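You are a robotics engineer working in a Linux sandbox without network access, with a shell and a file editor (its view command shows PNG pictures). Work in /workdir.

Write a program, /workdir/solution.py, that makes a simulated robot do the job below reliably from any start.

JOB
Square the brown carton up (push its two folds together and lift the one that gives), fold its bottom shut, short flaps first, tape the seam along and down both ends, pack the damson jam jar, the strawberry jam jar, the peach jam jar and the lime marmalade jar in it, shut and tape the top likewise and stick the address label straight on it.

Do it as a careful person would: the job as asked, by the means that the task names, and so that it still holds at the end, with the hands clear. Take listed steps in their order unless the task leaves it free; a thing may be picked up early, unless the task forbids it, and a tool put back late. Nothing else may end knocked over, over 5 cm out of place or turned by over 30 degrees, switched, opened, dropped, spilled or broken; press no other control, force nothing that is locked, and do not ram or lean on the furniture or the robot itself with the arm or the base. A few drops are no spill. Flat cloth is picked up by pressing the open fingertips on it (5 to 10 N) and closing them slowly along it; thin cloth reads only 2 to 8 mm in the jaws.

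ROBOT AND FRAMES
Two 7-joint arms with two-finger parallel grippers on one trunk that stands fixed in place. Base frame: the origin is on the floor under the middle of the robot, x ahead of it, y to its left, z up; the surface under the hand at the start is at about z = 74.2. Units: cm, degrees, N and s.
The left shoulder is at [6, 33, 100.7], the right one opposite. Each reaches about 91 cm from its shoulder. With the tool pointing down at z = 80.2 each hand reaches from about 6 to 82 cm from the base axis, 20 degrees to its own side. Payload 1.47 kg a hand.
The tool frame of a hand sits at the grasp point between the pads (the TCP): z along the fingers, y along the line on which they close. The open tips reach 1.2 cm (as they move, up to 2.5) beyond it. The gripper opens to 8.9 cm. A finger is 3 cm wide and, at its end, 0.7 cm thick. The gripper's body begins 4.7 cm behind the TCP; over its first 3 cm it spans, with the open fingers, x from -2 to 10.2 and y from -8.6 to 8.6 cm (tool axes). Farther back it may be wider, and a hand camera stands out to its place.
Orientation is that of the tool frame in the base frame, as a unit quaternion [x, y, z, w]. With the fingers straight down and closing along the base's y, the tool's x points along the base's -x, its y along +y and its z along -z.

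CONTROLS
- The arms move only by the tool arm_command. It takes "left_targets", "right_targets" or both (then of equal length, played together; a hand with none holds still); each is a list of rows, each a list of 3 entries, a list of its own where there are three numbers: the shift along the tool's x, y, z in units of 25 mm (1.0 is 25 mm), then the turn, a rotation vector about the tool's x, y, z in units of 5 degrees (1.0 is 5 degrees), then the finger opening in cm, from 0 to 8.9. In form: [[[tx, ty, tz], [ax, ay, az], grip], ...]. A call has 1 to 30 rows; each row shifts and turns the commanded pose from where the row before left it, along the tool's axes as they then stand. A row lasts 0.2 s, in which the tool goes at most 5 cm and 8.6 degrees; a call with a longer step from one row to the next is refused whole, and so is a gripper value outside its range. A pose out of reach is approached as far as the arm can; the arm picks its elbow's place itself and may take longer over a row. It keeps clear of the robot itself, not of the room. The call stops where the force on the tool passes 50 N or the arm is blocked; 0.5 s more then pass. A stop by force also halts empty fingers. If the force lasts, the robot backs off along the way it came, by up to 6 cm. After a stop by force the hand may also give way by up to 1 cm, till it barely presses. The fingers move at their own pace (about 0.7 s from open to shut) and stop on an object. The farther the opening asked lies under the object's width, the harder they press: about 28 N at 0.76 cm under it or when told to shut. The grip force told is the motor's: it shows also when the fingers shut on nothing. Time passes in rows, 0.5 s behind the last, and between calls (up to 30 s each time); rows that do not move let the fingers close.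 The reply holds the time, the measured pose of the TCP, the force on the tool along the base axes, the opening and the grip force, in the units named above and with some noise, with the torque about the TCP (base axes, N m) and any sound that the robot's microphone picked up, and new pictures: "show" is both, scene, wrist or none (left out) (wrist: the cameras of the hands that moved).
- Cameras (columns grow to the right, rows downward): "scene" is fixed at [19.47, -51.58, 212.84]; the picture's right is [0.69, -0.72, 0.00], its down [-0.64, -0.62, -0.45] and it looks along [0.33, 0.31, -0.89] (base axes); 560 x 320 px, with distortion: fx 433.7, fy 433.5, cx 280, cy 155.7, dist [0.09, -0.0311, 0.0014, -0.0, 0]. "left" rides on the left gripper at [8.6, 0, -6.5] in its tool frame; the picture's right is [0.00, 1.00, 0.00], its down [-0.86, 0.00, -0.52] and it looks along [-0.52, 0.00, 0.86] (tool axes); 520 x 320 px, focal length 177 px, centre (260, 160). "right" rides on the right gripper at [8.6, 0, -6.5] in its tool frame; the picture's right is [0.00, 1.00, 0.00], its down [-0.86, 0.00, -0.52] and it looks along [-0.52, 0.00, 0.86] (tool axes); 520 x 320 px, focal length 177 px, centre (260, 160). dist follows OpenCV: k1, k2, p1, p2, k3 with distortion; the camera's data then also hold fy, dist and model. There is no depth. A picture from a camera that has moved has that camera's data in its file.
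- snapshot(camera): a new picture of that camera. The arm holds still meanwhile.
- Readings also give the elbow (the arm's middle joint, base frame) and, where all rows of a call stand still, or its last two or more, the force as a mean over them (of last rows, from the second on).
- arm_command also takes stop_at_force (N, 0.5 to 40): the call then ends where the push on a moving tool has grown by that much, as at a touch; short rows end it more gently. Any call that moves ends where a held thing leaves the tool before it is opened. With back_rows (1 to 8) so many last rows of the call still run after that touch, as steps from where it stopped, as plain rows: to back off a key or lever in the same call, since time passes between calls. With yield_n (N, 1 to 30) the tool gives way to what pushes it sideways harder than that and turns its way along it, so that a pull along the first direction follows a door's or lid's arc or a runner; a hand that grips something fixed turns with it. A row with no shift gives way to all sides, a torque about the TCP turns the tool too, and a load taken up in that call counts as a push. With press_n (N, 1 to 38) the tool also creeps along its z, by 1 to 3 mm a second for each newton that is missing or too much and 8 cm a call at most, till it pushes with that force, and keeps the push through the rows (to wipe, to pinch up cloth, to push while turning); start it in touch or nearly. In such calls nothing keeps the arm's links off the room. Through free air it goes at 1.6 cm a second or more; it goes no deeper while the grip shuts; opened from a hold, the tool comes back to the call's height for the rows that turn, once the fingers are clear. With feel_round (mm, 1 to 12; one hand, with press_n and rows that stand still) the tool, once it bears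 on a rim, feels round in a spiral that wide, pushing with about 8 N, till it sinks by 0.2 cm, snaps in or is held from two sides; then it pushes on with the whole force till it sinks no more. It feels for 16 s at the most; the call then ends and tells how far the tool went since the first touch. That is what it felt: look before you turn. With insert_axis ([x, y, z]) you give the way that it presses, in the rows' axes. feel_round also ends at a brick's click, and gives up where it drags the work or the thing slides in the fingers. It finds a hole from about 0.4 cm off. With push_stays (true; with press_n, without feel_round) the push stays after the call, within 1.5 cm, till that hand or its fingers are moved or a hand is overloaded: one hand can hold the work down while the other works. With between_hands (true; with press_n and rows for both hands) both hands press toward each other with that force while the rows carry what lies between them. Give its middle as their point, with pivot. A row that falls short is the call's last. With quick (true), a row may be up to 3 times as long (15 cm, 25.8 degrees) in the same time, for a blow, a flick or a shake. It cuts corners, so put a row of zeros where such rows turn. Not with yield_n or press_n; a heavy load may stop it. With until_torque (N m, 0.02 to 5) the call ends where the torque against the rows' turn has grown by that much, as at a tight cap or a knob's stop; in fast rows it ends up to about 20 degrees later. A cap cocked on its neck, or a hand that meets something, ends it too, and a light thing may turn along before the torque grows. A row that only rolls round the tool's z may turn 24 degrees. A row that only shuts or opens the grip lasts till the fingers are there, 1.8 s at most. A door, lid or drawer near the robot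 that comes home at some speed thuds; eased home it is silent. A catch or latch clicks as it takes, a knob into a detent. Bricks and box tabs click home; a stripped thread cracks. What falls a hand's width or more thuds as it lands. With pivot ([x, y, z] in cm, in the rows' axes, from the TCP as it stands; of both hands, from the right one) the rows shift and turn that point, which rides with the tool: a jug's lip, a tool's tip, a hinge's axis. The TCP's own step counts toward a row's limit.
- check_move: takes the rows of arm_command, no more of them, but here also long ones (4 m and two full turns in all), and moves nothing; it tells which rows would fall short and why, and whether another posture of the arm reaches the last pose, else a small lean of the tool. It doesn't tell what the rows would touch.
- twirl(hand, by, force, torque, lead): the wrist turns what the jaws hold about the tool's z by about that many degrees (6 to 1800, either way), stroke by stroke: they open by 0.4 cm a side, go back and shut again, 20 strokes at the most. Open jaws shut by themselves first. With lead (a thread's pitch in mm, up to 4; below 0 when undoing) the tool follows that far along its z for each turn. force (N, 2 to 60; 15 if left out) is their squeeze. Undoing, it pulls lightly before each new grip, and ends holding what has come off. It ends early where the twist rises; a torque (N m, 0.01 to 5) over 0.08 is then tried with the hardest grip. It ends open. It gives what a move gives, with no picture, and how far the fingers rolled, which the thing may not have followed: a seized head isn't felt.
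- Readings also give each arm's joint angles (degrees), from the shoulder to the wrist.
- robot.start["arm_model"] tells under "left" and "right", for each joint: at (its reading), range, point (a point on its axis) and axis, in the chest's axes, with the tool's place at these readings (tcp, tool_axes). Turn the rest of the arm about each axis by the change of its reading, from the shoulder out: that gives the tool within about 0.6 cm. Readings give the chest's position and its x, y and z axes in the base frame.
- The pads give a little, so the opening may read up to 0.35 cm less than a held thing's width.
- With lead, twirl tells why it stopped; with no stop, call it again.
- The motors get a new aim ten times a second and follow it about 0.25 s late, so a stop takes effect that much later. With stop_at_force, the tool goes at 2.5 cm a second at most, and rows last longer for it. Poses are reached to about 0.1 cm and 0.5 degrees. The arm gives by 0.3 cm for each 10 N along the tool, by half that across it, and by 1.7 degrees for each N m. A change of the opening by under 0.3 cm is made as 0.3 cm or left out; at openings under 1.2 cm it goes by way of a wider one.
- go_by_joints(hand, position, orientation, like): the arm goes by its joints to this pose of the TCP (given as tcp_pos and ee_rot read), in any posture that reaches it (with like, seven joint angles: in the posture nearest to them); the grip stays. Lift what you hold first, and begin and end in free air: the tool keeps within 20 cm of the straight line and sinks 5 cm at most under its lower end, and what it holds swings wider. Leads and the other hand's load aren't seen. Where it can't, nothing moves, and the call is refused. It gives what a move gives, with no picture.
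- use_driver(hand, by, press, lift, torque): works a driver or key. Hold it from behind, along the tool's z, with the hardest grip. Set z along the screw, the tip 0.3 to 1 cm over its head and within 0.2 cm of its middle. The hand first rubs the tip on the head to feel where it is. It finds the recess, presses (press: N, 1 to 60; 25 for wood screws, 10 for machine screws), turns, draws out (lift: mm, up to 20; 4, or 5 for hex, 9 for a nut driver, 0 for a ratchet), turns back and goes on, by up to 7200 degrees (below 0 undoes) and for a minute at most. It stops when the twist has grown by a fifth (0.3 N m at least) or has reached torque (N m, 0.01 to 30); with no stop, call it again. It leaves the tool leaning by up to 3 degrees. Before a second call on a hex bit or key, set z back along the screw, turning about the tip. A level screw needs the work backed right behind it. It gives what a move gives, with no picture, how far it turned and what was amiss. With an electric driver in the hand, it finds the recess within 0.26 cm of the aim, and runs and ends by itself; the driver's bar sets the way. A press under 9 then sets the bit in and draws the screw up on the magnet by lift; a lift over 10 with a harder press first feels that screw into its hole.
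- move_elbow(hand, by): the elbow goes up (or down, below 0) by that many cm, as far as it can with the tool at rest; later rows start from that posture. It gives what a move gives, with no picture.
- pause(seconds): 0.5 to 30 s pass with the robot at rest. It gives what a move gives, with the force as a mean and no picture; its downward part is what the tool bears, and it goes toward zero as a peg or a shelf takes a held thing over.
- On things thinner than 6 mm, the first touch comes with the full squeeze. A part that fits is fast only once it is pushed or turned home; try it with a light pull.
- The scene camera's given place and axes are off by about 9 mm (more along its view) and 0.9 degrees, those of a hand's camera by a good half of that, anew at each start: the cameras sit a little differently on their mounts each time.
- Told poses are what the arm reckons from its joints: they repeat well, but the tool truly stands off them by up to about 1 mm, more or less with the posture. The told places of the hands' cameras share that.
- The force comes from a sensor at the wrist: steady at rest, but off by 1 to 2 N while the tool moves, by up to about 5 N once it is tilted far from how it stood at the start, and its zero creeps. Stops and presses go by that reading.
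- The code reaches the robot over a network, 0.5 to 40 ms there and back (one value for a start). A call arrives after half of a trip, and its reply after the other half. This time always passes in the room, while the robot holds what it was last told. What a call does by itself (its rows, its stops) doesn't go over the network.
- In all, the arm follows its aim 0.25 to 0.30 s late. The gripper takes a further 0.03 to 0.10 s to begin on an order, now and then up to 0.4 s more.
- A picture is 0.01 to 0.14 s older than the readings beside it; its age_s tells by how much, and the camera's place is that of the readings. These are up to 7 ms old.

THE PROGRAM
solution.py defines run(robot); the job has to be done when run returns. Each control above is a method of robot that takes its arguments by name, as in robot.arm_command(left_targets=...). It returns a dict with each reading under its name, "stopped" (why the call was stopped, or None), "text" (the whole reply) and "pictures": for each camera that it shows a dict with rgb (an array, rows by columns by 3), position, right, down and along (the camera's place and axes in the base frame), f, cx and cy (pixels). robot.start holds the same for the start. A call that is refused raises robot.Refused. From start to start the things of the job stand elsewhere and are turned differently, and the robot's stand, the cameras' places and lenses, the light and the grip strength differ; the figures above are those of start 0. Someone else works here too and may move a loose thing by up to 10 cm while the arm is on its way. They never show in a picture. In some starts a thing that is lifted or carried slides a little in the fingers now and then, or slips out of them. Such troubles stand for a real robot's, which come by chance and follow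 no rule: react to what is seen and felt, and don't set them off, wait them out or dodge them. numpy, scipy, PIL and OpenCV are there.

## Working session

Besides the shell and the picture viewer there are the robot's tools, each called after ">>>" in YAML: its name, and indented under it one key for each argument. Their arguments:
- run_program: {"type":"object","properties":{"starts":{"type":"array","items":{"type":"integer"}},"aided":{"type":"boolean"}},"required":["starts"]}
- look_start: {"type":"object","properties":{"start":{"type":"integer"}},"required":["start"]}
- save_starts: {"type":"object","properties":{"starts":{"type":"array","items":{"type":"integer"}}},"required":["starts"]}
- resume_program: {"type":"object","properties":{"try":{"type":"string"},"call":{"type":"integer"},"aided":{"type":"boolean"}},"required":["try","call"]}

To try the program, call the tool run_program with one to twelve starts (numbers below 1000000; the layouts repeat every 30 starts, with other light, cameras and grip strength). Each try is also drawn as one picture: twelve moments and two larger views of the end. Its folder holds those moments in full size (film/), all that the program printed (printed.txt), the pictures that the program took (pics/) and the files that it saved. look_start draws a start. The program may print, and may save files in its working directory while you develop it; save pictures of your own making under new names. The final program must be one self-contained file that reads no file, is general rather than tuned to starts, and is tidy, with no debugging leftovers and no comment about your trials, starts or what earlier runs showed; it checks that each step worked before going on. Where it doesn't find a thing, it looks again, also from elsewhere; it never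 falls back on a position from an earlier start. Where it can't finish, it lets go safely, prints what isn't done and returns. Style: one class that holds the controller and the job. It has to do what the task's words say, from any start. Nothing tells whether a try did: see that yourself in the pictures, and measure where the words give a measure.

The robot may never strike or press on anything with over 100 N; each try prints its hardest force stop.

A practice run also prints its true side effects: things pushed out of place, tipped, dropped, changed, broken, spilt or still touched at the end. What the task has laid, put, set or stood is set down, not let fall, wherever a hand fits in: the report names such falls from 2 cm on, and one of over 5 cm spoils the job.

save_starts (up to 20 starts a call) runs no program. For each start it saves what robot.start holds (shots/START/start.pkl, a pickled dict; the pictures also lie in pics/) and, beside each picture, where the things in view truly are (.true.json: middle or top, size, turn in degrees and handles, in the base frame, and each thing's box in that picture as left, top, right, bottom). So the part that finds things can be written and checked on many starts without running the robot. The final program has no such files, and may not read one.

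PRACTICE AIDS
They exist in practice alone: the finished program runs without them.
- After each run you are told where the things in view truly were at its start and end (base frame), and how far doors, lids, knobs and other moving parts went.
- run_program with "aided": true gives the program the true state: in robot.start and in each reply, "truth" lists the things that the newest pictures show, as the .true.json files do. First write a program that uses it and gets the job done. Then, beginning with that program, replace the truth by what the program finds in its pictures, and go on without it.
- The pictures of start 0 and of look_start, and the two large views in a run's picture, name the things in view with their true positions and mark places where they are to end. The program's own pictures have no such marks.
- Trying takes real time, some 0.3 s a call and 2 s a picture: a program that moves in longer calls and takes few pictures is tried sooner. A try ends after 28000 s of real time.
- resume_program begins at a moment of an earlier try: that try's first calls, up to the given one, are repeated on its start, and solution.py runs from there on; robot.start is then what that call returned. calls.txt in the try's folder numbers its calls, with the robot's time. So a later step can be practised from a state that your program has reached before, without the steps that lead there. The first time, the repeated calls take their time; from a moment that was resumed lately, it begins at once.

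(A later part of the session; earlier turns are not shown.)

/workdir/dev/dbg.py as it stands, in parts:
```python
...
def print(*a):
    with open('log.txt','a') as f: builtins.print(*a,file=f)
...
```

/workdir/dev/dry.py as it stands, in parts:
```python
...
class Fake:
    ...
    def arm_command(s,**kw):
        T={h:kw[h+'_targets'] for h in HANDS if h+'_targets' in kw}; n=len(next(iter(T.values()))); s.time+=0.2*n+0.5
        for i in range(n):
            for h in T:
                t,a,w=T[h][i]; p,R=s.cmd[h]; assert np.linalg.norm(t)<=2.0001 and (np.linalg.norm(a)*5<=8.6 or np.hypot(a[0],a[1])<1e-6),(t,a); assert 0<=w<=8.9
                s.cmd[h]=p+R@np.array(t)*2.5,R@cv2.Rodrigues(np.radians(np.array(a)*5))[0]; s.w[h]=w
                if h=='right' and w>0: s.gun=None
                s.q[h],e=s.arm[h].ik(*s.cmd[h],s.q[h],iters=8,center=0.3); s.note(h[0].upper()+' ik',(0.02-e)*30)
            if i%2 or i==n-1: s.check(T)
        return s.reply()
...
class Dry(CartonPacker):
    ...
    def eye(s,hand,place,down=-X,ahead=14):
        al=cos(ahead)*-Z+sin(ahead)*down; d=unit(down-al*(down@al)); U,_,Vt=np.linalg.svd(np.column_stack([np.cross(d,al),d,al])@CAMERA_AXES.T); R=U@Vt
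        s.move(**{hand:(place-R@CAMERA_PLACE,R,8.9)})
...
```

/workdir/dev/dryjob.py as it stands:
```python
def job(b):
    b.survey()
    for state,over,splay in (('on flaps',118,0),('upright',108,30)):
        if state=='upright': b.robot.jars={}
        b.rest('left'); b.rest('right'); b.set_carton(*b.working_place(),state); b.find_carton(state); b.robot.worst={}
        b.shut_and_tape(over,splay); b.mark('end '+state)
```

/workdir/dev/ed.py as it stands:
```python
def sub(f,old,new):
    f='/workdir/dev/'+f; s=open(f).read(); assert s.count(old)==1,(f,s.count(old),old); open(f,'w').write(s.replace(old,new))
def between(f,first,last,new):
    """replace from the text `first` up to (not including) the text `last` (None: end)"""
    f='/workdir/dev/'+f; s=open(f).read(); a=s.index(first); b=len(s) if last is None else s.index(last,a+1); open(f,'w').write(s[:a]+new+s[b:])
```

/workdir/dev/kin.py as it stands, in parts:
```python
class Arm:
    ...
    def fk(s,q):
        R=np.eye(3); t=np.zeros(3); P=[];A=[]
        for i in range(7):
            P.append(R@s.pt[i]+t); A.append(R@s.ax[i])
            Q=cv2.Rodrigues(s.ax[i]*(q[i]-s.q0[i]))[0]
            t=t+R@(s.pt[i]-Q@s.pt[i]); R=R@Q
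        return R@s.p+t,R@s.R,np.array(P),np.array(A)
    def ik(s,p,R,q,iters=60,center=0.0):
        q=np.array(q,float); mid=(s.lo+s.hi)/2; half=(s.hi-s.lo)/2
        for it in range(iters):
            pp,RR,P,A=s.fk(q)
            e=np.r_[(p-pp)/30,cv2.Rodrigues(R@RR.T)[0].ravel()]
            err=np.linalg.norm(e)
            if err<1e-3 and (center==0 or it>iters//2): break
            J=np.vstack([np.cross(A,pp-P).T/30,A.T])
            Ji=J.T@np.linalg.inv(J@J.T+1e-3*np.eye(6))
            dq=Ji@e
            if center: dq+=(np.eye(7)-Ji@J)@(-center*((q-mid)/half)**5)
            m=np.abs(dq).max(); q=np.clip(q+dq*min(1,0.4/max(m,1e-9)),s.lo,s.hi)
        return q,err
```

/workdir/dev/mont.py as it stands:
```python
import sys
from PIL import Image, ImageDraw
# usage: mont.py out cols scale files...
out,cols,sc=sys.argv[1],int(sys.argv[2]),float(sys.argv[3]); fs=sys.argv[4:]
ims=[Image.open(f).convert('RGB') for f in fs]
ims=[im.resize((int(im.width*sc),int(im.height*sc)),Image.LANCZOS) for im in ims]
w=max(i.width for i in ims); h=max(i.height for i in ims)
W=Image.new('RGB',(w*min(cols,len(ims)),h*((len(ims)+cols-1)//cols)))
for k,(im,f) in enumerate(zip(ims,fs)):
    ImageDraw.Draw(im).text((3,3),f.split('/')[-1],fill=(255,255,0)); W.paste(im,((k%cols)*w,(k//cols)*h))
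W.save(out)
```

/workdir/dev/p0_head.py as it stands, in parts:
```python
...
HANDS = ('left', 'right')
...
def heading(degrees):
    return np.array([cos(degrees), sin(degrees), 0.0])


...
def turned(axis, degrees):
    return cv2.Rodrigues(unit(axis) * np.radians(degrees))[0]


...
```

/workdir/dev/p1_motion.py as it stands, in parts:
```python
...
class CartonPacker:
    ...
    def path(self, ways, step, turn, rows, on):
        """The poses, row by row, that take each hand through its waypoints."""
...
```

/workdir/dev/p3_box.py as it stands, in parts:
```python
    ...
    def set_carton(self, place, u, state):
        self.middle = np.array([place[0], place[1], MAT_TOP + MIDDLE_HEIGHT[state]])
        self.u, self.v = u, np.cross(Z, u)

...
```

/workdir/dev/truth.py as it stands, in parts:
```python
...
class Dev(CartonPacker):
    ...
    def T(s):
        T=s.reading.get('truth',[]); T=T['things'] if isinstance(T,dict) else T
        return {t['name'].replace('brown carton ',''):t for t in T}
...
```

```bash
cd /workdir; cat > dev/fitik.py <<'E'
import sys; sys.argv=['x']; __name__='x'; exec(open('/workdir/dev/dry.py').read())
from scipy.optimize import least_squares
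def load(f):
    out=[]
    with open(f,'rb') as h:
        while 1:
            try: out.append(pickle.load(h))
            except EOFError: return out
F=Fake(0); D=[]
for f in sorted(glob.glob('/workdir/runs/04[3-9]*/calls.pkl')):
  for c in load(f):
    if c['name']!='arm_command' or c['after']['stopped']: continue
    for h in HANDS:
        if h+'_targets' in c['kw']:
            q0=np.radians(c['before'][h][0]); q1=np.radians(c['after'][h+'_joint angles'])
            if np.abs(q1-q0).max()>0.12 and 'out of reach' not in c['after']['text']: D.append((c['n'],h,q0,q1,c['kw'][h+'_targets']))
def follow(h,q,rows,w,k,home):
    A=F.arm[h]; p,R=A.fk(q)[:2]; W=np.diag(w)
    for t,a,_ in rows:
      for half in range(2):
        p,R=p+R@np.array(t)*1.25,R@cv2.Rodrigues(np.radians(np.array(a)*2.5))[0]
        for it in range(2):
            pp,RR,P,X_=A.fk(q); e=np.r_[(p-pp)/30,cv2.Rodrigues(R@RR.T)[0].ravel()]; J=np.vstack([np.cross(X_,pp-P).T/30,X_.T]); Ji=W@J.T@np.linalg.inv(J@W@J.T+1e-5*np.eye(6))
            q=q+Ji@e+(np.eye(7)-Ji@J)@(k*(home-q))
    return q
def res(x): return np.concatenate([np.degrees(follow(h,q0,r,np.exp(np.r_[0,x[:6]]),x[6],np.zeros(7))-q1) for n,h,q0,q1,r in D])
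x=np.zeros(7); r0=res(x).reshape(-1,7)
s=least_squares(res,x,loss='soft_l1',f_scale=2,x_scale=[1]*6+[0.01],diff_step=None,max_nfev=15); r=s.fun.reshape(-1,7); print(np.exp(s.x[:6]).round(2).tolist(),s.x[6])
for (n,h,q0,q1,rows),a,b in zip(D,r0,r): print(n,h[0],len(rows),np.degrees(q0).astype(int),np.degrees(q1).astype(int),'%.0f -> %.0f'%(np.abs(a).max(),np.abs(b).max()))
E
export OMP_NUM_THREADS=1; time python3 dev/fitik.py; tail -3 runs/043*/log.txt | cut -c150-
```

```text
[1.22, 0.87, 1.06, 0.82, 0.67, 0.87] 0.0007847753699542542
2 l 11 [-89  20 132 131 -14  23  -3] [-81 -16 124 119  61  19 -58] 1 -> 0
2 r 11 [  0 -13  13 112  -1  63  14] [-7 24  9 85  0 66 54] 2 -> 2
3 l 16 [-81 -16 124 119  61  19 -58] [-95 -35 133 101  74  25 -62] 1 -> 1
3 r 16 [-7 24  9 85  0 66 54] [ -3  18  10 103  -1  54  62] 1 -> 1
5 r 6 [ -3  18  10 103  -1  54  62] [-3 17 10 97  0 61 60] 0 -> 0
6 l 4 [-91 -32 129 102  69  27 -58] [-77 -10 111 113  44  30 -50] 1 -> 1
6 r 4 [-3 17 10 97  0 61 60] [-3 15  9 89  0 70 60] 0 -> 0
7 l 14 [-77 -10 111 113  44  30 -50] [ -90  -14  124  118  109   23 -110] 0 -> 2
7 r 14 [-3 15  9 89  0 70 60] [  7   9   3 106   0  64 155] 1 -> 1
9 l 4 [ -90  -14  124  118  109   23 -110] [ -97  -30  128  106  116   30 -106] 0 -> 1
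11 l 16 [ -97  -30  128  107  116   30 -106] [ -65  -76   99  107  158   19 -143] 12 -> 1
13 r 8 [  7  10   3 108   0  61 155] [  6 -21  -3 145  19  36 134] 1 -> 1
14 r 11 [  6 -21  -3 145  19  36 134] [  9  -5   0 134  22  29 137] 1 -> 1
15 r 17 [  9  -5   0 134  22  29 137] [  6   2  -3 127  26  31 127] 1 -> 0
16 l 7 [ -65  -76  100  107  158   17 -143] [ -74  -51  108  108  139   22 -128] 1 -> 2
18 l 4 [ -74  -51  108  108  138   22 -129] [ -61  -43   99  119  138   22 -134] 1 -> 1
19 l 5 [ -61  -43   99  119  138   22 -134] [-87 -36 124 100  91  26 -73] 0 -> 1
20 l 13 [-87 -36 124 100  91  26 -73] [-89 -37 127 102 100  25 -83] 1 -> 2
21 r 4 [  6   2  -3 127  26  31 126] [  1 -20  -7 130  17  52 129] 1 -> 1
28 r 5 [ -1 -13  -2 102   0  90  -3] [ -7   0 -12 116   3  55 -22] 1 -> 1
30 r 5 [ -7   0 -12 116   3  55 -22] [ -22   19    5  125  107   14 -126] 3 -> 3
31 r 4 [ -22   19    5  125  107   14 -126] [ -21   26    2  122  118   16 -138] 1 -> 0
33 r 7 [ -21   26    2  122  118   16 -138] [-12   1  -8 114   4  55 -23] 1 -> 1
35 r 30 [-12   1  -8 114   4  55 -23] [ -8  -2   4 107  28  33 114] 1 -> 1
36 r 3 [ -8  -2   4 107  28  33 114] [-11   5   1  97  37  49 115] 0 -> 0
37 r 8 [-11   5   1  97  37  49 115] [-10   6   3 110  46  37 105] 0 -> 0
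46 r 8 [ -8  -1   4 111  38  37 114] [ -6  -7   8 119  32  27 117] 1 -> 1
48 r 9 [ -6  -5   6 116  35  33 116] [ -6 -11  11 125  27  22 121] 1 -> 1
52 l 17 [-89 -38 127 103 103  25 -85] [-115  -38  135   97  100   60   -6] 0 -> 0
59 r 13 [ -6 -17  17 131  24  20 130] [-11 -24  29 138  12  14 144] 3 -> 4
60 r 10 [-11 -24  29 138  12  14 144] [-17 -30  41 142   7  11 152] 0 -> 1
61 r 10 [-17 -30  41 142   7  11 152] [-24 -37  53 144   9  10 156] 4 -> 2
62 r 9 [-24 -37  53 144   9  10 156] [-28 -47  64 144  15  10 157] 7 -> 5
63 r 7 [-28 -47  64 144  15  10 157] [-30 -55  70 144  21  12 156] 5 -> 4

ees)"] [[-115, -38, 135, 98, 102, 60, -8], [-29, -61, 78, 144, 8, 13, 174]]

real	0m28.899s
user	0m28.664s
sys	0m0.100s
```

```bash
cd /workdir; python3 - <<'E'
exec(open('dev/ed.py').read())
between('kin.py','    def ik(','@@' if False else None,'''    def ik(s,p,R,q,iters=60,center=0.0):
        q=np.array(q,float)
        for it in range(iters):
            pp,RR,P,A=s.fk(q)
            e=np.r_[(p-pp)/30,cv2.Rodrigues(R@RR.T)[0].ravel()]
            err=np.linalg.norm(e)
            if err<5e-4 and it>0: break
            J=np.vstack([np.cross(A,pp-P).T/30,A.T])
            Ji=J.T@np.linalg.inv(J@J.T+2e-4*np.eye(6))
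            dq=Ji@e
            if center and it==0: dq+=(np.eye(7)-Ji@J)@(center*(np.maximum(0,s.lo+0.45-q)-np.maximum(0,q-s.hi+0.45)))
            m=np.abs(dq).max(); q=np.clip(q+dq*min(1,0.1/max(m,1e-9)),s.lo,s.hi)
        return q,err
''')
sub('dry.py','iters=8,center=0.3','iters=12,center=0.15')
E
cat > dev/study.py <<'E'
import sys; sys.argv=['x']; __name__='x'; exec(open('/workdir/dev/dry.py').read())
def swivels(A,p,R,gap=0.35):
    out=[]
    for seed in ([0,10,0,110,0,60,0],[0,10,0,110,0,-60,0],[0,10,0,110,120,60,-100],[0,10,0,110,-120,60,100]):
        q0,e=A.ik(p,R,np.radians(seed),iters=150)
        if e>3e-3: continue
        for sg in (1,-1):
            q=q0.copy(); n0=None
            for k in range(60):
                pp,RR,P,X_=A.fk(q); n=np.linalg.svd(np.vstack([np.cross(X_,pp-P).T/30,X_.T]))[2][-1]; n*=sg*np.sign(n[2]) if n0 is None else np.sign(n@n0); n0=n
                q,e=A.ik(p,R,q+0.1*n)
                if e>3e-3: break
                if all(np.abs(q-o).max()>gap for o in out): out.append(q)
    return out
def track(b):
    g=b.holding_gun
    return [g(14.6,4,3),g(12,-5.5,3),g(11.6,0,3),g(10.4,1.2,18),g(2.5,1.2,18),g(-8.7,1.2,52),g(-11.6,0,58),g(-11.6,-6.5,58),g(-11.6,-6.5,37),g(-14.6,5,45),g(19,7,25)]
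if __file__.endswith('study.py'):
  for gam in (45,):
    for beta in (40,54,68):
        b=Dry(Fake(0)); b.out=[]; F=b.robot; A=F.arm['right']; b.set_carton([60,-21],heading(-beta),'on flaps'); b.gun_axes=turned(Y,-gam); b.roller=b.gun_axes@[19.4,3.3,0]; T=track(b); res=[]
        for q0 in swivels(A,*T[0][:2]):
            b.aim['right']=T[0]; path=b.path({'right':T[1:]},3,6,1,True)['right']; q=q0; Q=[]; E=0; el=[]
            for p,R,_ in path: q,e=A.ik(p,R,q,iters=12,center=0.15); Q.append(np.degrees(q)); E=max(E,e); el.append(A.fk(q)[2][3])
            Q=np.array(Q); el=np.array(el); m=min((Q-np.degrees(A.lo)).min(),(np.degrees(A.hi)-Q).min())
            if E<0.02: res.append((m,Q[0].round(),Q[np.argmax([p[0][1] for p in path])].round(),Q[:,5].min(),Q[:,5].max(),el[:,0].min(),el[:,2].min(),el[:,1].max()))
        res.sort(key=lambda r:-r[0])
        for r in res[:6]: print(gam,beta,'%.0f'%r[0],r[1].astype(int),r[2].astype(int),'J6 %.0f..%.0f elbow xmin %.0f zmin %.0f ymax %.0f'%r[3:])
E
export OMP_NUM_THREADS=1; time python3 dev/study.py
```

```text
45 40 24 [-38  22  38  81  26  55 113] [-18 -67  79 154  76   6 107] J6 -26..55 elbow xmin -18 zmin 113 ymax -20
45 40 22 [-22  19  17  80  36  59 108] [-15 -60  77 157  60  -1 119] J6 -20..59 elbow xmin -17 zmin 116 ymax -20
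45 40 18 [ -6  18  -5  79  44  62 105] [-13 -57  73 160  39  -3 137] J6 -17..62 elbow xmin -16 zmin 118 ymax -20
45 40 17 [ 35  33 -68  77  74  80  95] [ 158   85 -101  153   89   23  102] J6 18..80 elbow xmin -19 zmin 102 ymax -14
45 40 14 [ 10  20 -26  78  52  66 101] [-12 -56  67 162  17  -4 154] J6 -16..66 elbow xmin -16 zmin 118 ymax -20
45 40 7 [ 40  46 -89  76  92  93  94] [ 153  111 -104  153   98   47  104] J6 40..93 elbow xmin -18 zmin 91 ymax -6
45 54 31 [-61  12  58  97  25  43 122] [-36 -83  82 138  57  24 138] J6 16..43 elbow xmin -15 zmin 103 ymax -12
45 54 23 [-43   9  37  96  32  45 118] [-34 -75  82 140  43  18 148] J6 7..45 elbow xmin -14 zmin 108 ymax -12
45 54 19 [ 56  31 -87  92  74  71 101] [ 141   97 -102  136   71   36  130] J6 31..71 elbow xmin -14 zmin 96 ymax -8
45 54 9 [-24   7  16  96  37  47 116] [-32 -67  81 142  23  14 162] J6 3..47 elbow xmin -14 zmin 111 ymax -13
45 54 0 [ -5   7  -4  95  40  48 114] [-31 -62  78 143   6  12 175] J6 2..48 elbow xmin -13 zmin 112 ymax -13
45 54 0 [ 14   8 -25  95  44  50 112] [-31 -62  78 143   6  12 175] J6 2..50 elbow xmin -13 zmin 112 ymax -13
45 68 15 [-92 -14  76 107  52  45 118] [-54 -91  79 117  46  42 156] J6 30..49 elbow xmin -8 zmin 98 ymax -6
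45 68 12 [-106  -35   75  105   74   63  109] [ -56 -101   74  116   58   49  150] J6 42..63 elbow xmin -7 zmin 94 ymax -5
45 68 11 [-69  -5  59 108  40  39 125] [-52 -85  81 118  39  38 161] J6 24..46 elbow xmin -8 zmin 101 ymax -7
45 68 4 [-49  -4  40 109  36  38 127] [-51 -77  84 119  26  34 169] J6 17..43 elbow xmin -8 zmin 104 ymax -7
45 68 2 [-38  32  49  57 171 -57 -24] [ 38  45  42  83  84 -92  53] J6 -92..-37 elbow xmin 13 zmin 117 ymax -15
45 68 2 [-45  38  70  58 150 -59 -14] [ 36  46  44  83  83 -93  53] J6 -93..-39 elbow xmin 14 zmin 116 ymax -15
real	0m5.751s
user	0m5.652s
sys	0m0.060s
```

```bash
cd /workdir; cat > /tmp/t.py <<'E'
import sys; sys.argv=['x']; __name__='x'; exec(open('/workdir/dev/dry.py').read())
F=Fake(0); A=F.arm['right']
for tag,q in (('bad',[-29,-61,78,144,8,13,174]),('bad',[-31,-77,51,139,38,45,174]),('bad',[-27,-80,62,149,28,37,175]),('bad',[-26,-81,64,151,27,36,174]),('bad',[-28,-77,56,142,14,42,173]),('ok',[-27,-87,64,158,39,35,162]),('ok',[-30,-78,47,145,39,43,167]),('ok',[68,-75,-27,158,-78,68,-113]),('ok',[-30,-55,70,144,21,12,156])):
    p,R,P,_=A.fk(np.radians(q)); print(tag,q,'el',P[2],P[3],'wr',P[4],P[6],'tcp',p)
A=F.arm['left']
for q in ([-115,-38,135,98,102,60,-8],[-65,-76,99,107,158,19,-143],[-89,20,132,131,-13,22,-4]):
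    p,R,P,_=A.fk(np.radians(q)); print(q,'el',P[2],P[3],'wr',P[4],P[6],'tcp',p)
E
python3 /tmp/t.py; python3 dev/mont.py v/a.png 2 1.4 runs/043_start0/film/$(ls runs/043_start0/film | tail -1) $(ls runs/043_start0/pics/*scene.png | tail -1); ls runs/043_start0/film
```

```text
bad [-29, -61, 78, 144, 8, 13, 174] el [-16.4 -20.6 114.9] [-13.5 -16.3 115.9] wr [ 19.1  -4.9 109.4] [ 30.    1.  109.1] tcp [ 43.7   0.1 103.1]
bad [-31, -77, 51, 139, 38, 45, 174] el [-18.5 -18.3 107.3] [-15.7 -15.2 110.5] wr [ 16.4  -8.8 123.2] [ 28.6  -9.  124.6] tcp [ 41.4 -11.3 117.1]
bad [-27, -80, 62, 149, 28, 37, 175] el [-19.7 -19.9 105.8] [-17.2 -16.  108.2] wr [ 16.5  -9.1 115. ] [ 28.8  -8.9 116.3] tcp [ 41.4 -13.8 109.8]
bad [-26, -81, 64, 151, 27, 36, 174] el [-20.  -20.3 105.3] [-17.6 -16.2 107.6] wr [ 16.3  -9.4 113.6] [ 28.6  -9.2 114.8] tcp [ 41.2 -14.3 108.6]
bad [-28, -77, 56, 142, 14, 42, 173] el [-19.2 -19.6 107.3] [-16.6 -16.1 110.2] wr [ 16.1  -7.9 120. ] [ 28.4  -7.8 121.3] tcp [ 40.9 -13.7 115.6]
ok [-27, -87, 64, 158, 39, 35, 162] el [-20.1 -19.7 102.2] [-17.8 -15.6 104.5] wr [ 16.4 -12.8 111.8] [ 28.5 -14.1 113.8] tcp [ 41.  -19.4 107.5]
ok [-30, -78, 47, 145, 39, 43, 167] el [-18.8 -18.7 106.8] [-16.2 -15.7 110.3] wr [ 16.5 -12.7 122.7] [ 28.6 -13.8 124.3] tcp [ 41.3 -16.2 116.7]
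ok [68, -75, -27, 158, -78, 68, -113] el [ -4.6 -59.2 108.3] [ -1.9 -59.  112.8] wr [ 18.7 -32.3 122.5] [ 28.6 -25.5 119.6] tcp [ 41.2 -25.9 111.6]
ok [-30, -55, 70, 144, 21, 12, 156] el [-14.8 -21.  117.5] [-11.4 -17.2 119. ] wr [ 21.9  -7.8 113.1] [ 33.5  -3.8 114.1] tcp [ 46.8  -4.2 107.2]
[-115, -38, 135, 98, 102, 60, -8] el [ 13.6  16.6 123.8] [ 18.2  15.6 121.5] wr [ 49.7   6.7 108.5] [ 57.7   1.1 101.1] tcp [ 59.8 -11.6  93.4]
[-65, -76, 99, 107, 158, 19, -143] el [ -6.    7.2 107.8] [ -1.4   4.9 107. ] wr [ 30.5  -8.7 101. ] [42.5 -6.8 99.2] tcp [ 55.1 -14.   95.3]
[-89, 20, 132, 131, -13, 22, -4] el [  6.2  43.  128.2] [ 10.   39.6 129.4] wr [ 32.6  14.1 120.9] [ 40.2   4.7 118.7] tcp [ 46.   -3.4 107.5]
00_92s.png
01_98s.png
02_130s.png
03_138s.png
04_148s.png
05_162s.png
06_171s.png
07_192s.png
08_204s.png
09_215s.png
10_229s.png
11_238s.png
```

View /workdir/v/a.png

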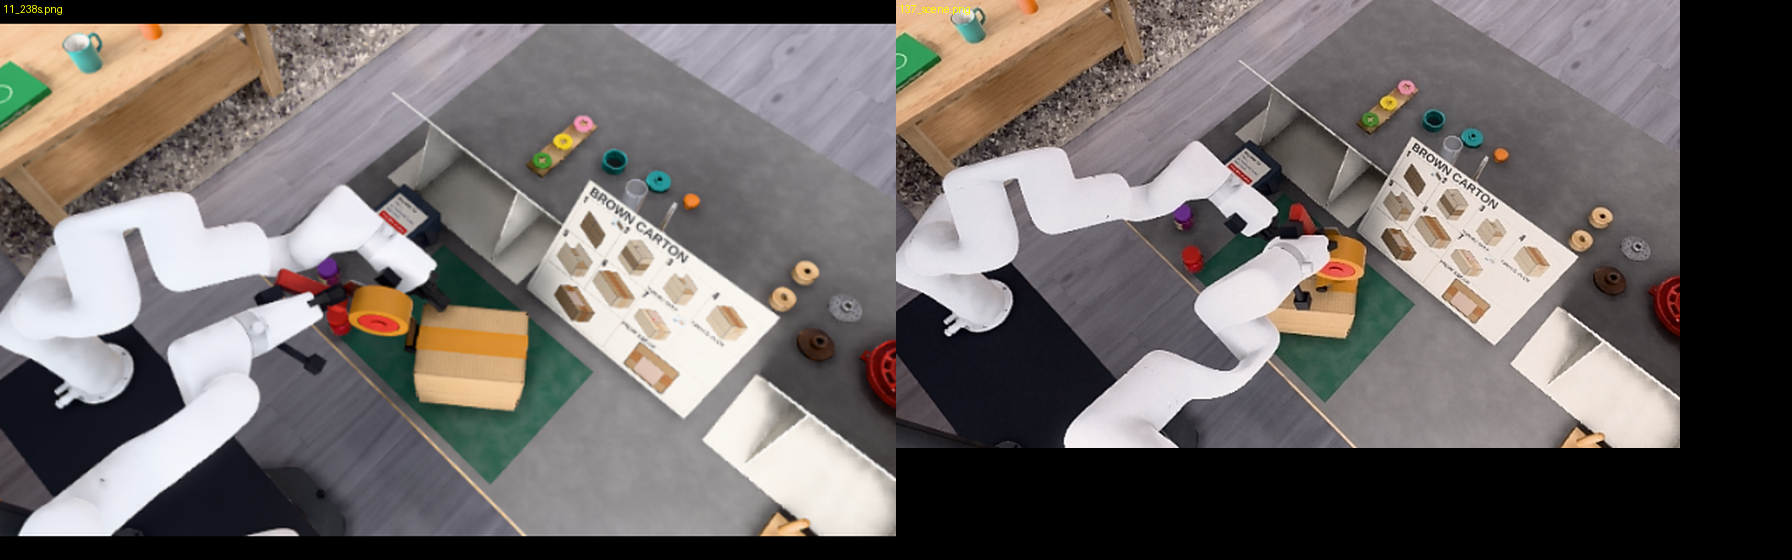

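```bash
cd /workdir && ls dev && wc -l dev/*.py
```

```text
b.sh
core.py
dbg.py
dry.py
dryjob.py
ed.py
fitik.py
flap.py
gun.py
kin.py
l.sh
m.sh
mont.py
old
p0_head.py
p1_motion.py
p3_box.py
p4_tape.py
p6_run.py
study.py
truth.py
vis.py
x1.py
x2.py
   75 dev/core.py
   34 dev/dbg.py
  113 dev/dry.py
    6 dev/dryjob.py
    5 dev/ed.py
   29 dev/fitik.py
   53 dev/flap.py
   12 dev/gun.py
   27 dev/kin.py
   11 dev/mont.py
  111 dev/p0_head.py
  131 dev/p1_motion.py
  259 dev/p3_box.py
  108 dev/p4_tape.py
    9 dev/p6_run.py
   28 dev/study.py
   81 dev/truth.py
   35 dev/vis.py
    6 dev/x1.py
    7 dev/x2.py
 1140 total
```

```bash
cd /workdir && cat dev/p0_head.py dev/p1_motion.py
```

```text
"""Square up a flat carton, tape its bottom, pack four jars, tape its top and stick the label on.

Units are cm, degrees and N in the robot's base frame. A pose is (TCP position, tool axes, finger opening).
The carton's frame: u runs along its length from its left end to its right end, v across it away from the
robot; s, t and h are distances along u, v and upward from the middle of its walls.
"""
import re

import cv2
import numpy as np
from scipy.spatial.transform import Rotation

X, Y, Z = np.eye(3)
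HANDS = ('left', 'right')
SIDE = {'left': 1, 'right': -1}

# The robot.
SHOULDER = {'left': np.array([6, 33, 100.7]), 'right': np.array([6, -33, 100.7])}
CAMERA_PLACE = np.array([8.6, 0, -6.5])
CAMERA_AXES = np.array([[0, 1, 0], [-0.856, 0, -0.517], [-0.517, 0, 0.856]]).T
WRIST_LENGTH, WRIST_OFFSET = 24.7, 7.6
ARM_GIVE, WRIST_GIVE = 0.05, 2.8e-4  # cm for each N, and radians for each N cm
DOWN = np.diag([1.0, -1.0, -1.0])  # fingers down, camera on the far side
REST = {'left': np.array([40.0, 24, 112]), 'right': np.array([46.0, -36, 114])}
ELBOW_UP, LEFT_ELBOW_OUT = [0, -10, 0, 110, 0, 80, 0], [-40, 50, 75, 110, 30, 30, -20]

# The carton. Heights are from the middle of its walls.
HALF_LENGTH, HALF_WIDTH, FLAP, CARD = 10.0, 7.0, 7.0, 0.38
SHORT_HINGE, LONG_HINGE, LID = 4.2, 4.58, 4.96
FLAT_HALF_LENGTH = 17.2
MAT_TOP = 74.2
MIDDLE_HEIGHT = {'flat': 0.55, 'lying': 7.38, 'on flaps': 11.58, 'upright': 4.96}

# The tape gun, from the middle of its outline: along it toward the roller, and across it toward the roll.
GUN_GRIP, GUN_ROLLER, GUN_ROLL = np.array([-5.2, -1.74, 0.25]), np.array([14.1, -5.0, 0]), np.array([4.1, 0.95, 0])
GUN_HEIGHT, GUN_LEAN, ROLLER_RADIUS = 76.9, 42, 1.2

JARS = ('damson jam jar', 'strawberry jam jar', 'peach jam jar', 'lime marmalade jar')
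JAR_RADIUS, JAR_HEIGHT, TABLE_TOP = 2.5, 6.2, 74.0
LABEL_HALF_SIZE, LABEL_HEIGHT = np.array([5.7, 4.6]), 81.5


def sin(degrees):
    return np.sin(np.radians(degrees))


def cos(degrees):
    return np.cos(np.radians(degrees))


def unit(vector):
    return np.asarray(vector, float) / np.linalg.norm(vector)


def heading(degrees):
    return np.array([cos(degrees), sin(degrees), 0.0])


def bearing(vector):
    return np.degrees(np.arctan2(vector[1], vector[0]))


def turned(axis, degrees):
    return cv2.Rodrigues(unit(axis) * np.radians(degrees))[0]


def turn_vector(matrix):
    return np.degrees(cv2.Rodrigues(matrix)[0].ravel())


def tool_axes(fingers, camera):
    """Tool axes with the fingers along one direction and the camera's side toward another."""
    z = unit(fingers)
    x = unit(camera - z * (camera @ z))
    return np.column_stack([x, np.cross(z, x), z])


def leaning(toward, tilt, camera):
    """Tool axes with the fingers down and the wrist leaning toward a level direction."""
    return tool_axes(-sin(tilt) * unit(toward) - cos(tilt) * Z, camera)


def finger_reach(opening):
    """How far the fingertips stand beyond the TCP."""
    return 1.2 + 1.3 * np.sqrt(max(0.0, 1 - (opening / 8.9) ** 2.2))


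def by_tips(tips, axes, opening=0.0):
    return tips - finger_reach(opening) * axes[:, 2], axes, opening


def moved(pose, shift):
    return (pose[0] + shift, *pose[1:])


def swing_and_twist(hand, axes):
    """Tool axes as a swing of the fingers from straight down and a twist about them, within the wrist's range."""
    across = np.cross(-Z, axes[:, 2])
    size = np.linalg.norm(across)
    swing = across / size * np.arctan2(size, -axes[2, 2]) if size > 1e-9 else np.zeros(3)
    rest = DOWN @ cv2.Rodrigues(swing)[0].T @ axes
    twist = bearing(rest[:, 0])
    return swing, twist + 360 * SIDE[hand] * (twist * SIDE[hand] < -172)


def reach_left_over(hand, pose):
    """How much farther the arm could stretch at this pose."""
    arm = pose[0] - 24.7 * pose[1][:, 2] - SHOULDER[hand]
    along = unit(arm) @ pose[1][:, 2]
    return np.sqrt(64.9 ** 2 - (7.6 * along) ** 2) + 7.6 * np.sqrt(1 - along ** 2) - np.linalg.norm(arm)


class Trouble(Exception):
    """A step did not work."""


class Slipped(Trouble):
    """What a hand carried has left it."""


class CartonPacker:
    def __init__(self, robot):
        self.robot = robot
        self.reading = dict(robot.start)
        self.aim = {hand: (*self.pose(hand), 0.0 if self.reading[hand + '_finger_force'] > 10
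                           else min(8.9, self.opening(hand))) for hand in HANDS}
        self.held = self.mat = self.gun_home = self.gun_raised = self.roller = self.gun_axes = None
        self.middle, self.u, self.v = np.zeros(3), -Y, X

    # ---------------------------------------------------------------- readings and motion

    def call(self, control, **arguments):
        reply = getattr(self.robot, control)(**arguments)
        self.reading.update(reply)
        return reply

    def pose(self, hand):
        return (np.array(self.reading[hand + '_tcp_pos'], float),
                Rotation.from_quat(self.reading[hand + '_ee_rot']).as_matrix())

    def opening(self, hand):
        return self.reading[hand + '_gripper_width']

    def force(self, hand):
        return np.array(self.reading[hand + '_contact_force'], float)

    def tips(self, hand):
        position, axes = self.pose(hand)
        return position + finger_reach(min(8.9, self.opening(hand))) * axes[:, 2]

    def path(self, ways, step, turn, rows, on):
        """The poses, row by row, that take each hand through its waypoints."""
        paths = {hand: [self.aim[hand] if on else (*self.pose(hand), self.aim[hand][2])] for hand in ways}
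        for index in range(max(map(len, ways.values()))):
            legs, count = {}, rows
            for hand, way in ways.items():
                start, given = paths[hand][-1], (*way[min(index, len(way) - 1)], None, None)
                end = [old if new is None else new for old, new in zip(start, given)]
                (swing0, twist0), (swing1, twist1) = (swing_and_twist(hand, pose[1]) for pose in (start, end))
                degrees = np.degrees(np.linalg.norm(swing1 - swing0)) + abs(twist1 - twist0)
                if degrees < 40:
                    degrees = 1.05 * np.linalg.norm(turn_vector(start[1].T @ end[1]))
                count = max(count, int(np.ceil(max(np.linalg.norm(end[0] - start[0]) / step, degrees / turn))))
                legs[hand] = np.r_[start[0], swing0, twist0], np.r_[end[0], swing1, twist1], end[2]
            for hand, (first, last, opening) in legs.items():
                for row in np.linspace(first, last, count + 1)[1:]:
                    paths[hand].append((row[:3], cv2.Rodrigues(row[3:6])[0] @ DOWN @ turned(Z, row[6]), opening))
        return paths

    @staticmethod
    def rows_of(path):
        return [[(axes.T @ (end - start) / 2.5).tolist(), (turn_vector(axes.T @ end_axes) / 5).tolist(), float(opening)]
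                for (start, axes, _), (end, end_axes, opening) in zip(path, path[1:])]

    def move(self, left=None, right=None, step=4.5, turn=8.4, rows=1, hold=0, on=False, **options):
        """Take the hands through poses; a part left out or None stays. Tells whether they got there untouched.

        The way starts from the measured pose, or with `on` from the last aim, which keeps a push as it is.
        """
        ways = {hand: way if isinstance(way, list) else [way]
                for hand, way in zip(HANDS, (left, right)) if way is not None}
        paths = {hand: path + path[-1:] * hold for hand, path in self.path(ways, step, turn, rows, on).items()}
        while min(map(len, paths.values())) > 1:
            parts = {hand: path[:31] for hand, path in paths.items()}
            reply = self.call('arm_command', **{hand + '_targets': self.rows_of(part) for hand, part in parts.items()},
                              **options)
            stop, short = reply['stopped'] or '', 'out of reach' in reply['text']
            for hand, part in parts.items():
                self.aim[hand] = (*self.pose(hand), part[-1][2]) if stop or short or 'press_n' in options else part[-1]
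            self.need(not short, 'a hand could not reach its place')
            if 'left the tool' in stop:
                if self.held:
                    raise Slipped(self.held)
                row = int(re.search(r'row (\d+)', stop).group(1))
                paths = self.path({hand: path[row:] for hand, path in paths.items()}, step, turn, 1, False)
            elif stop:
                self.need('stop_at_force' in options, 'a hand met something in its way')
                return False
            else:
                paths = {hand: path[30:] for hand, path in paths.items()}
        return True

    def shift(self, hand, by, **options):
        start = self.aim[hand] if options.get('on') else self.pose(hand)
        return self.move(**{hand: (start[0] + by,)}, **options)

    def grip(self, hand, opening):
        self.move(**{hand: (None, None, opening)}, on=True)
        return self.opening(hand)

    def bear(self, hand, push, free, travel=2.0):
        """Feel ahead till the hand pushes with a force and nothing sideways, by the reading `free` of no touch."""
        start, size = self.aim[hand][0], np.linalg.norm(push)
        for _ in range(14):
            felt, fingers = free - self.force(hand), self.aim[hand][1][:, 2]
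            missing = push - felt
            if np.linalg.norm(missing) < max(1.0, 0.15 * size):
                return True
            if np.linalg.norm(self.pose(hand)[0] - start) > travel:
                break
            step = 0.06 * missing - 0.035 * fingers * (fingers @ missing)
            if felt @ push < size:
                step = 0.4 * push / size
            self.shift(hand, step / max(1, np.linalg.norm(step) / 0.7), step=0.5, hold=1, on=True)
        return felt @ push > 0.6 * size ** 2

    def go(self, hand, pose, like):
        """Take a hand through free air to a pose, in the arm's posture that is nearest to some joint angles."""
        self.call('go_by_joints', hand=hand, position=pose[0].tolist(), like=like,
                  orientation=Rotation.from_matrix(pose[1]).as_quat().tolist())
        self.aim[hand] = (*self.pose(hand), self.aim[hand][2])

    def rest(self, hand):
        self.go(hand, (REST[hand], DOWN), ELBOW_UP)

    def need(self, condition, trouble):
        if not condition:
            raise Trouble(trouble)

    def mark(self, tag):
        pass
```

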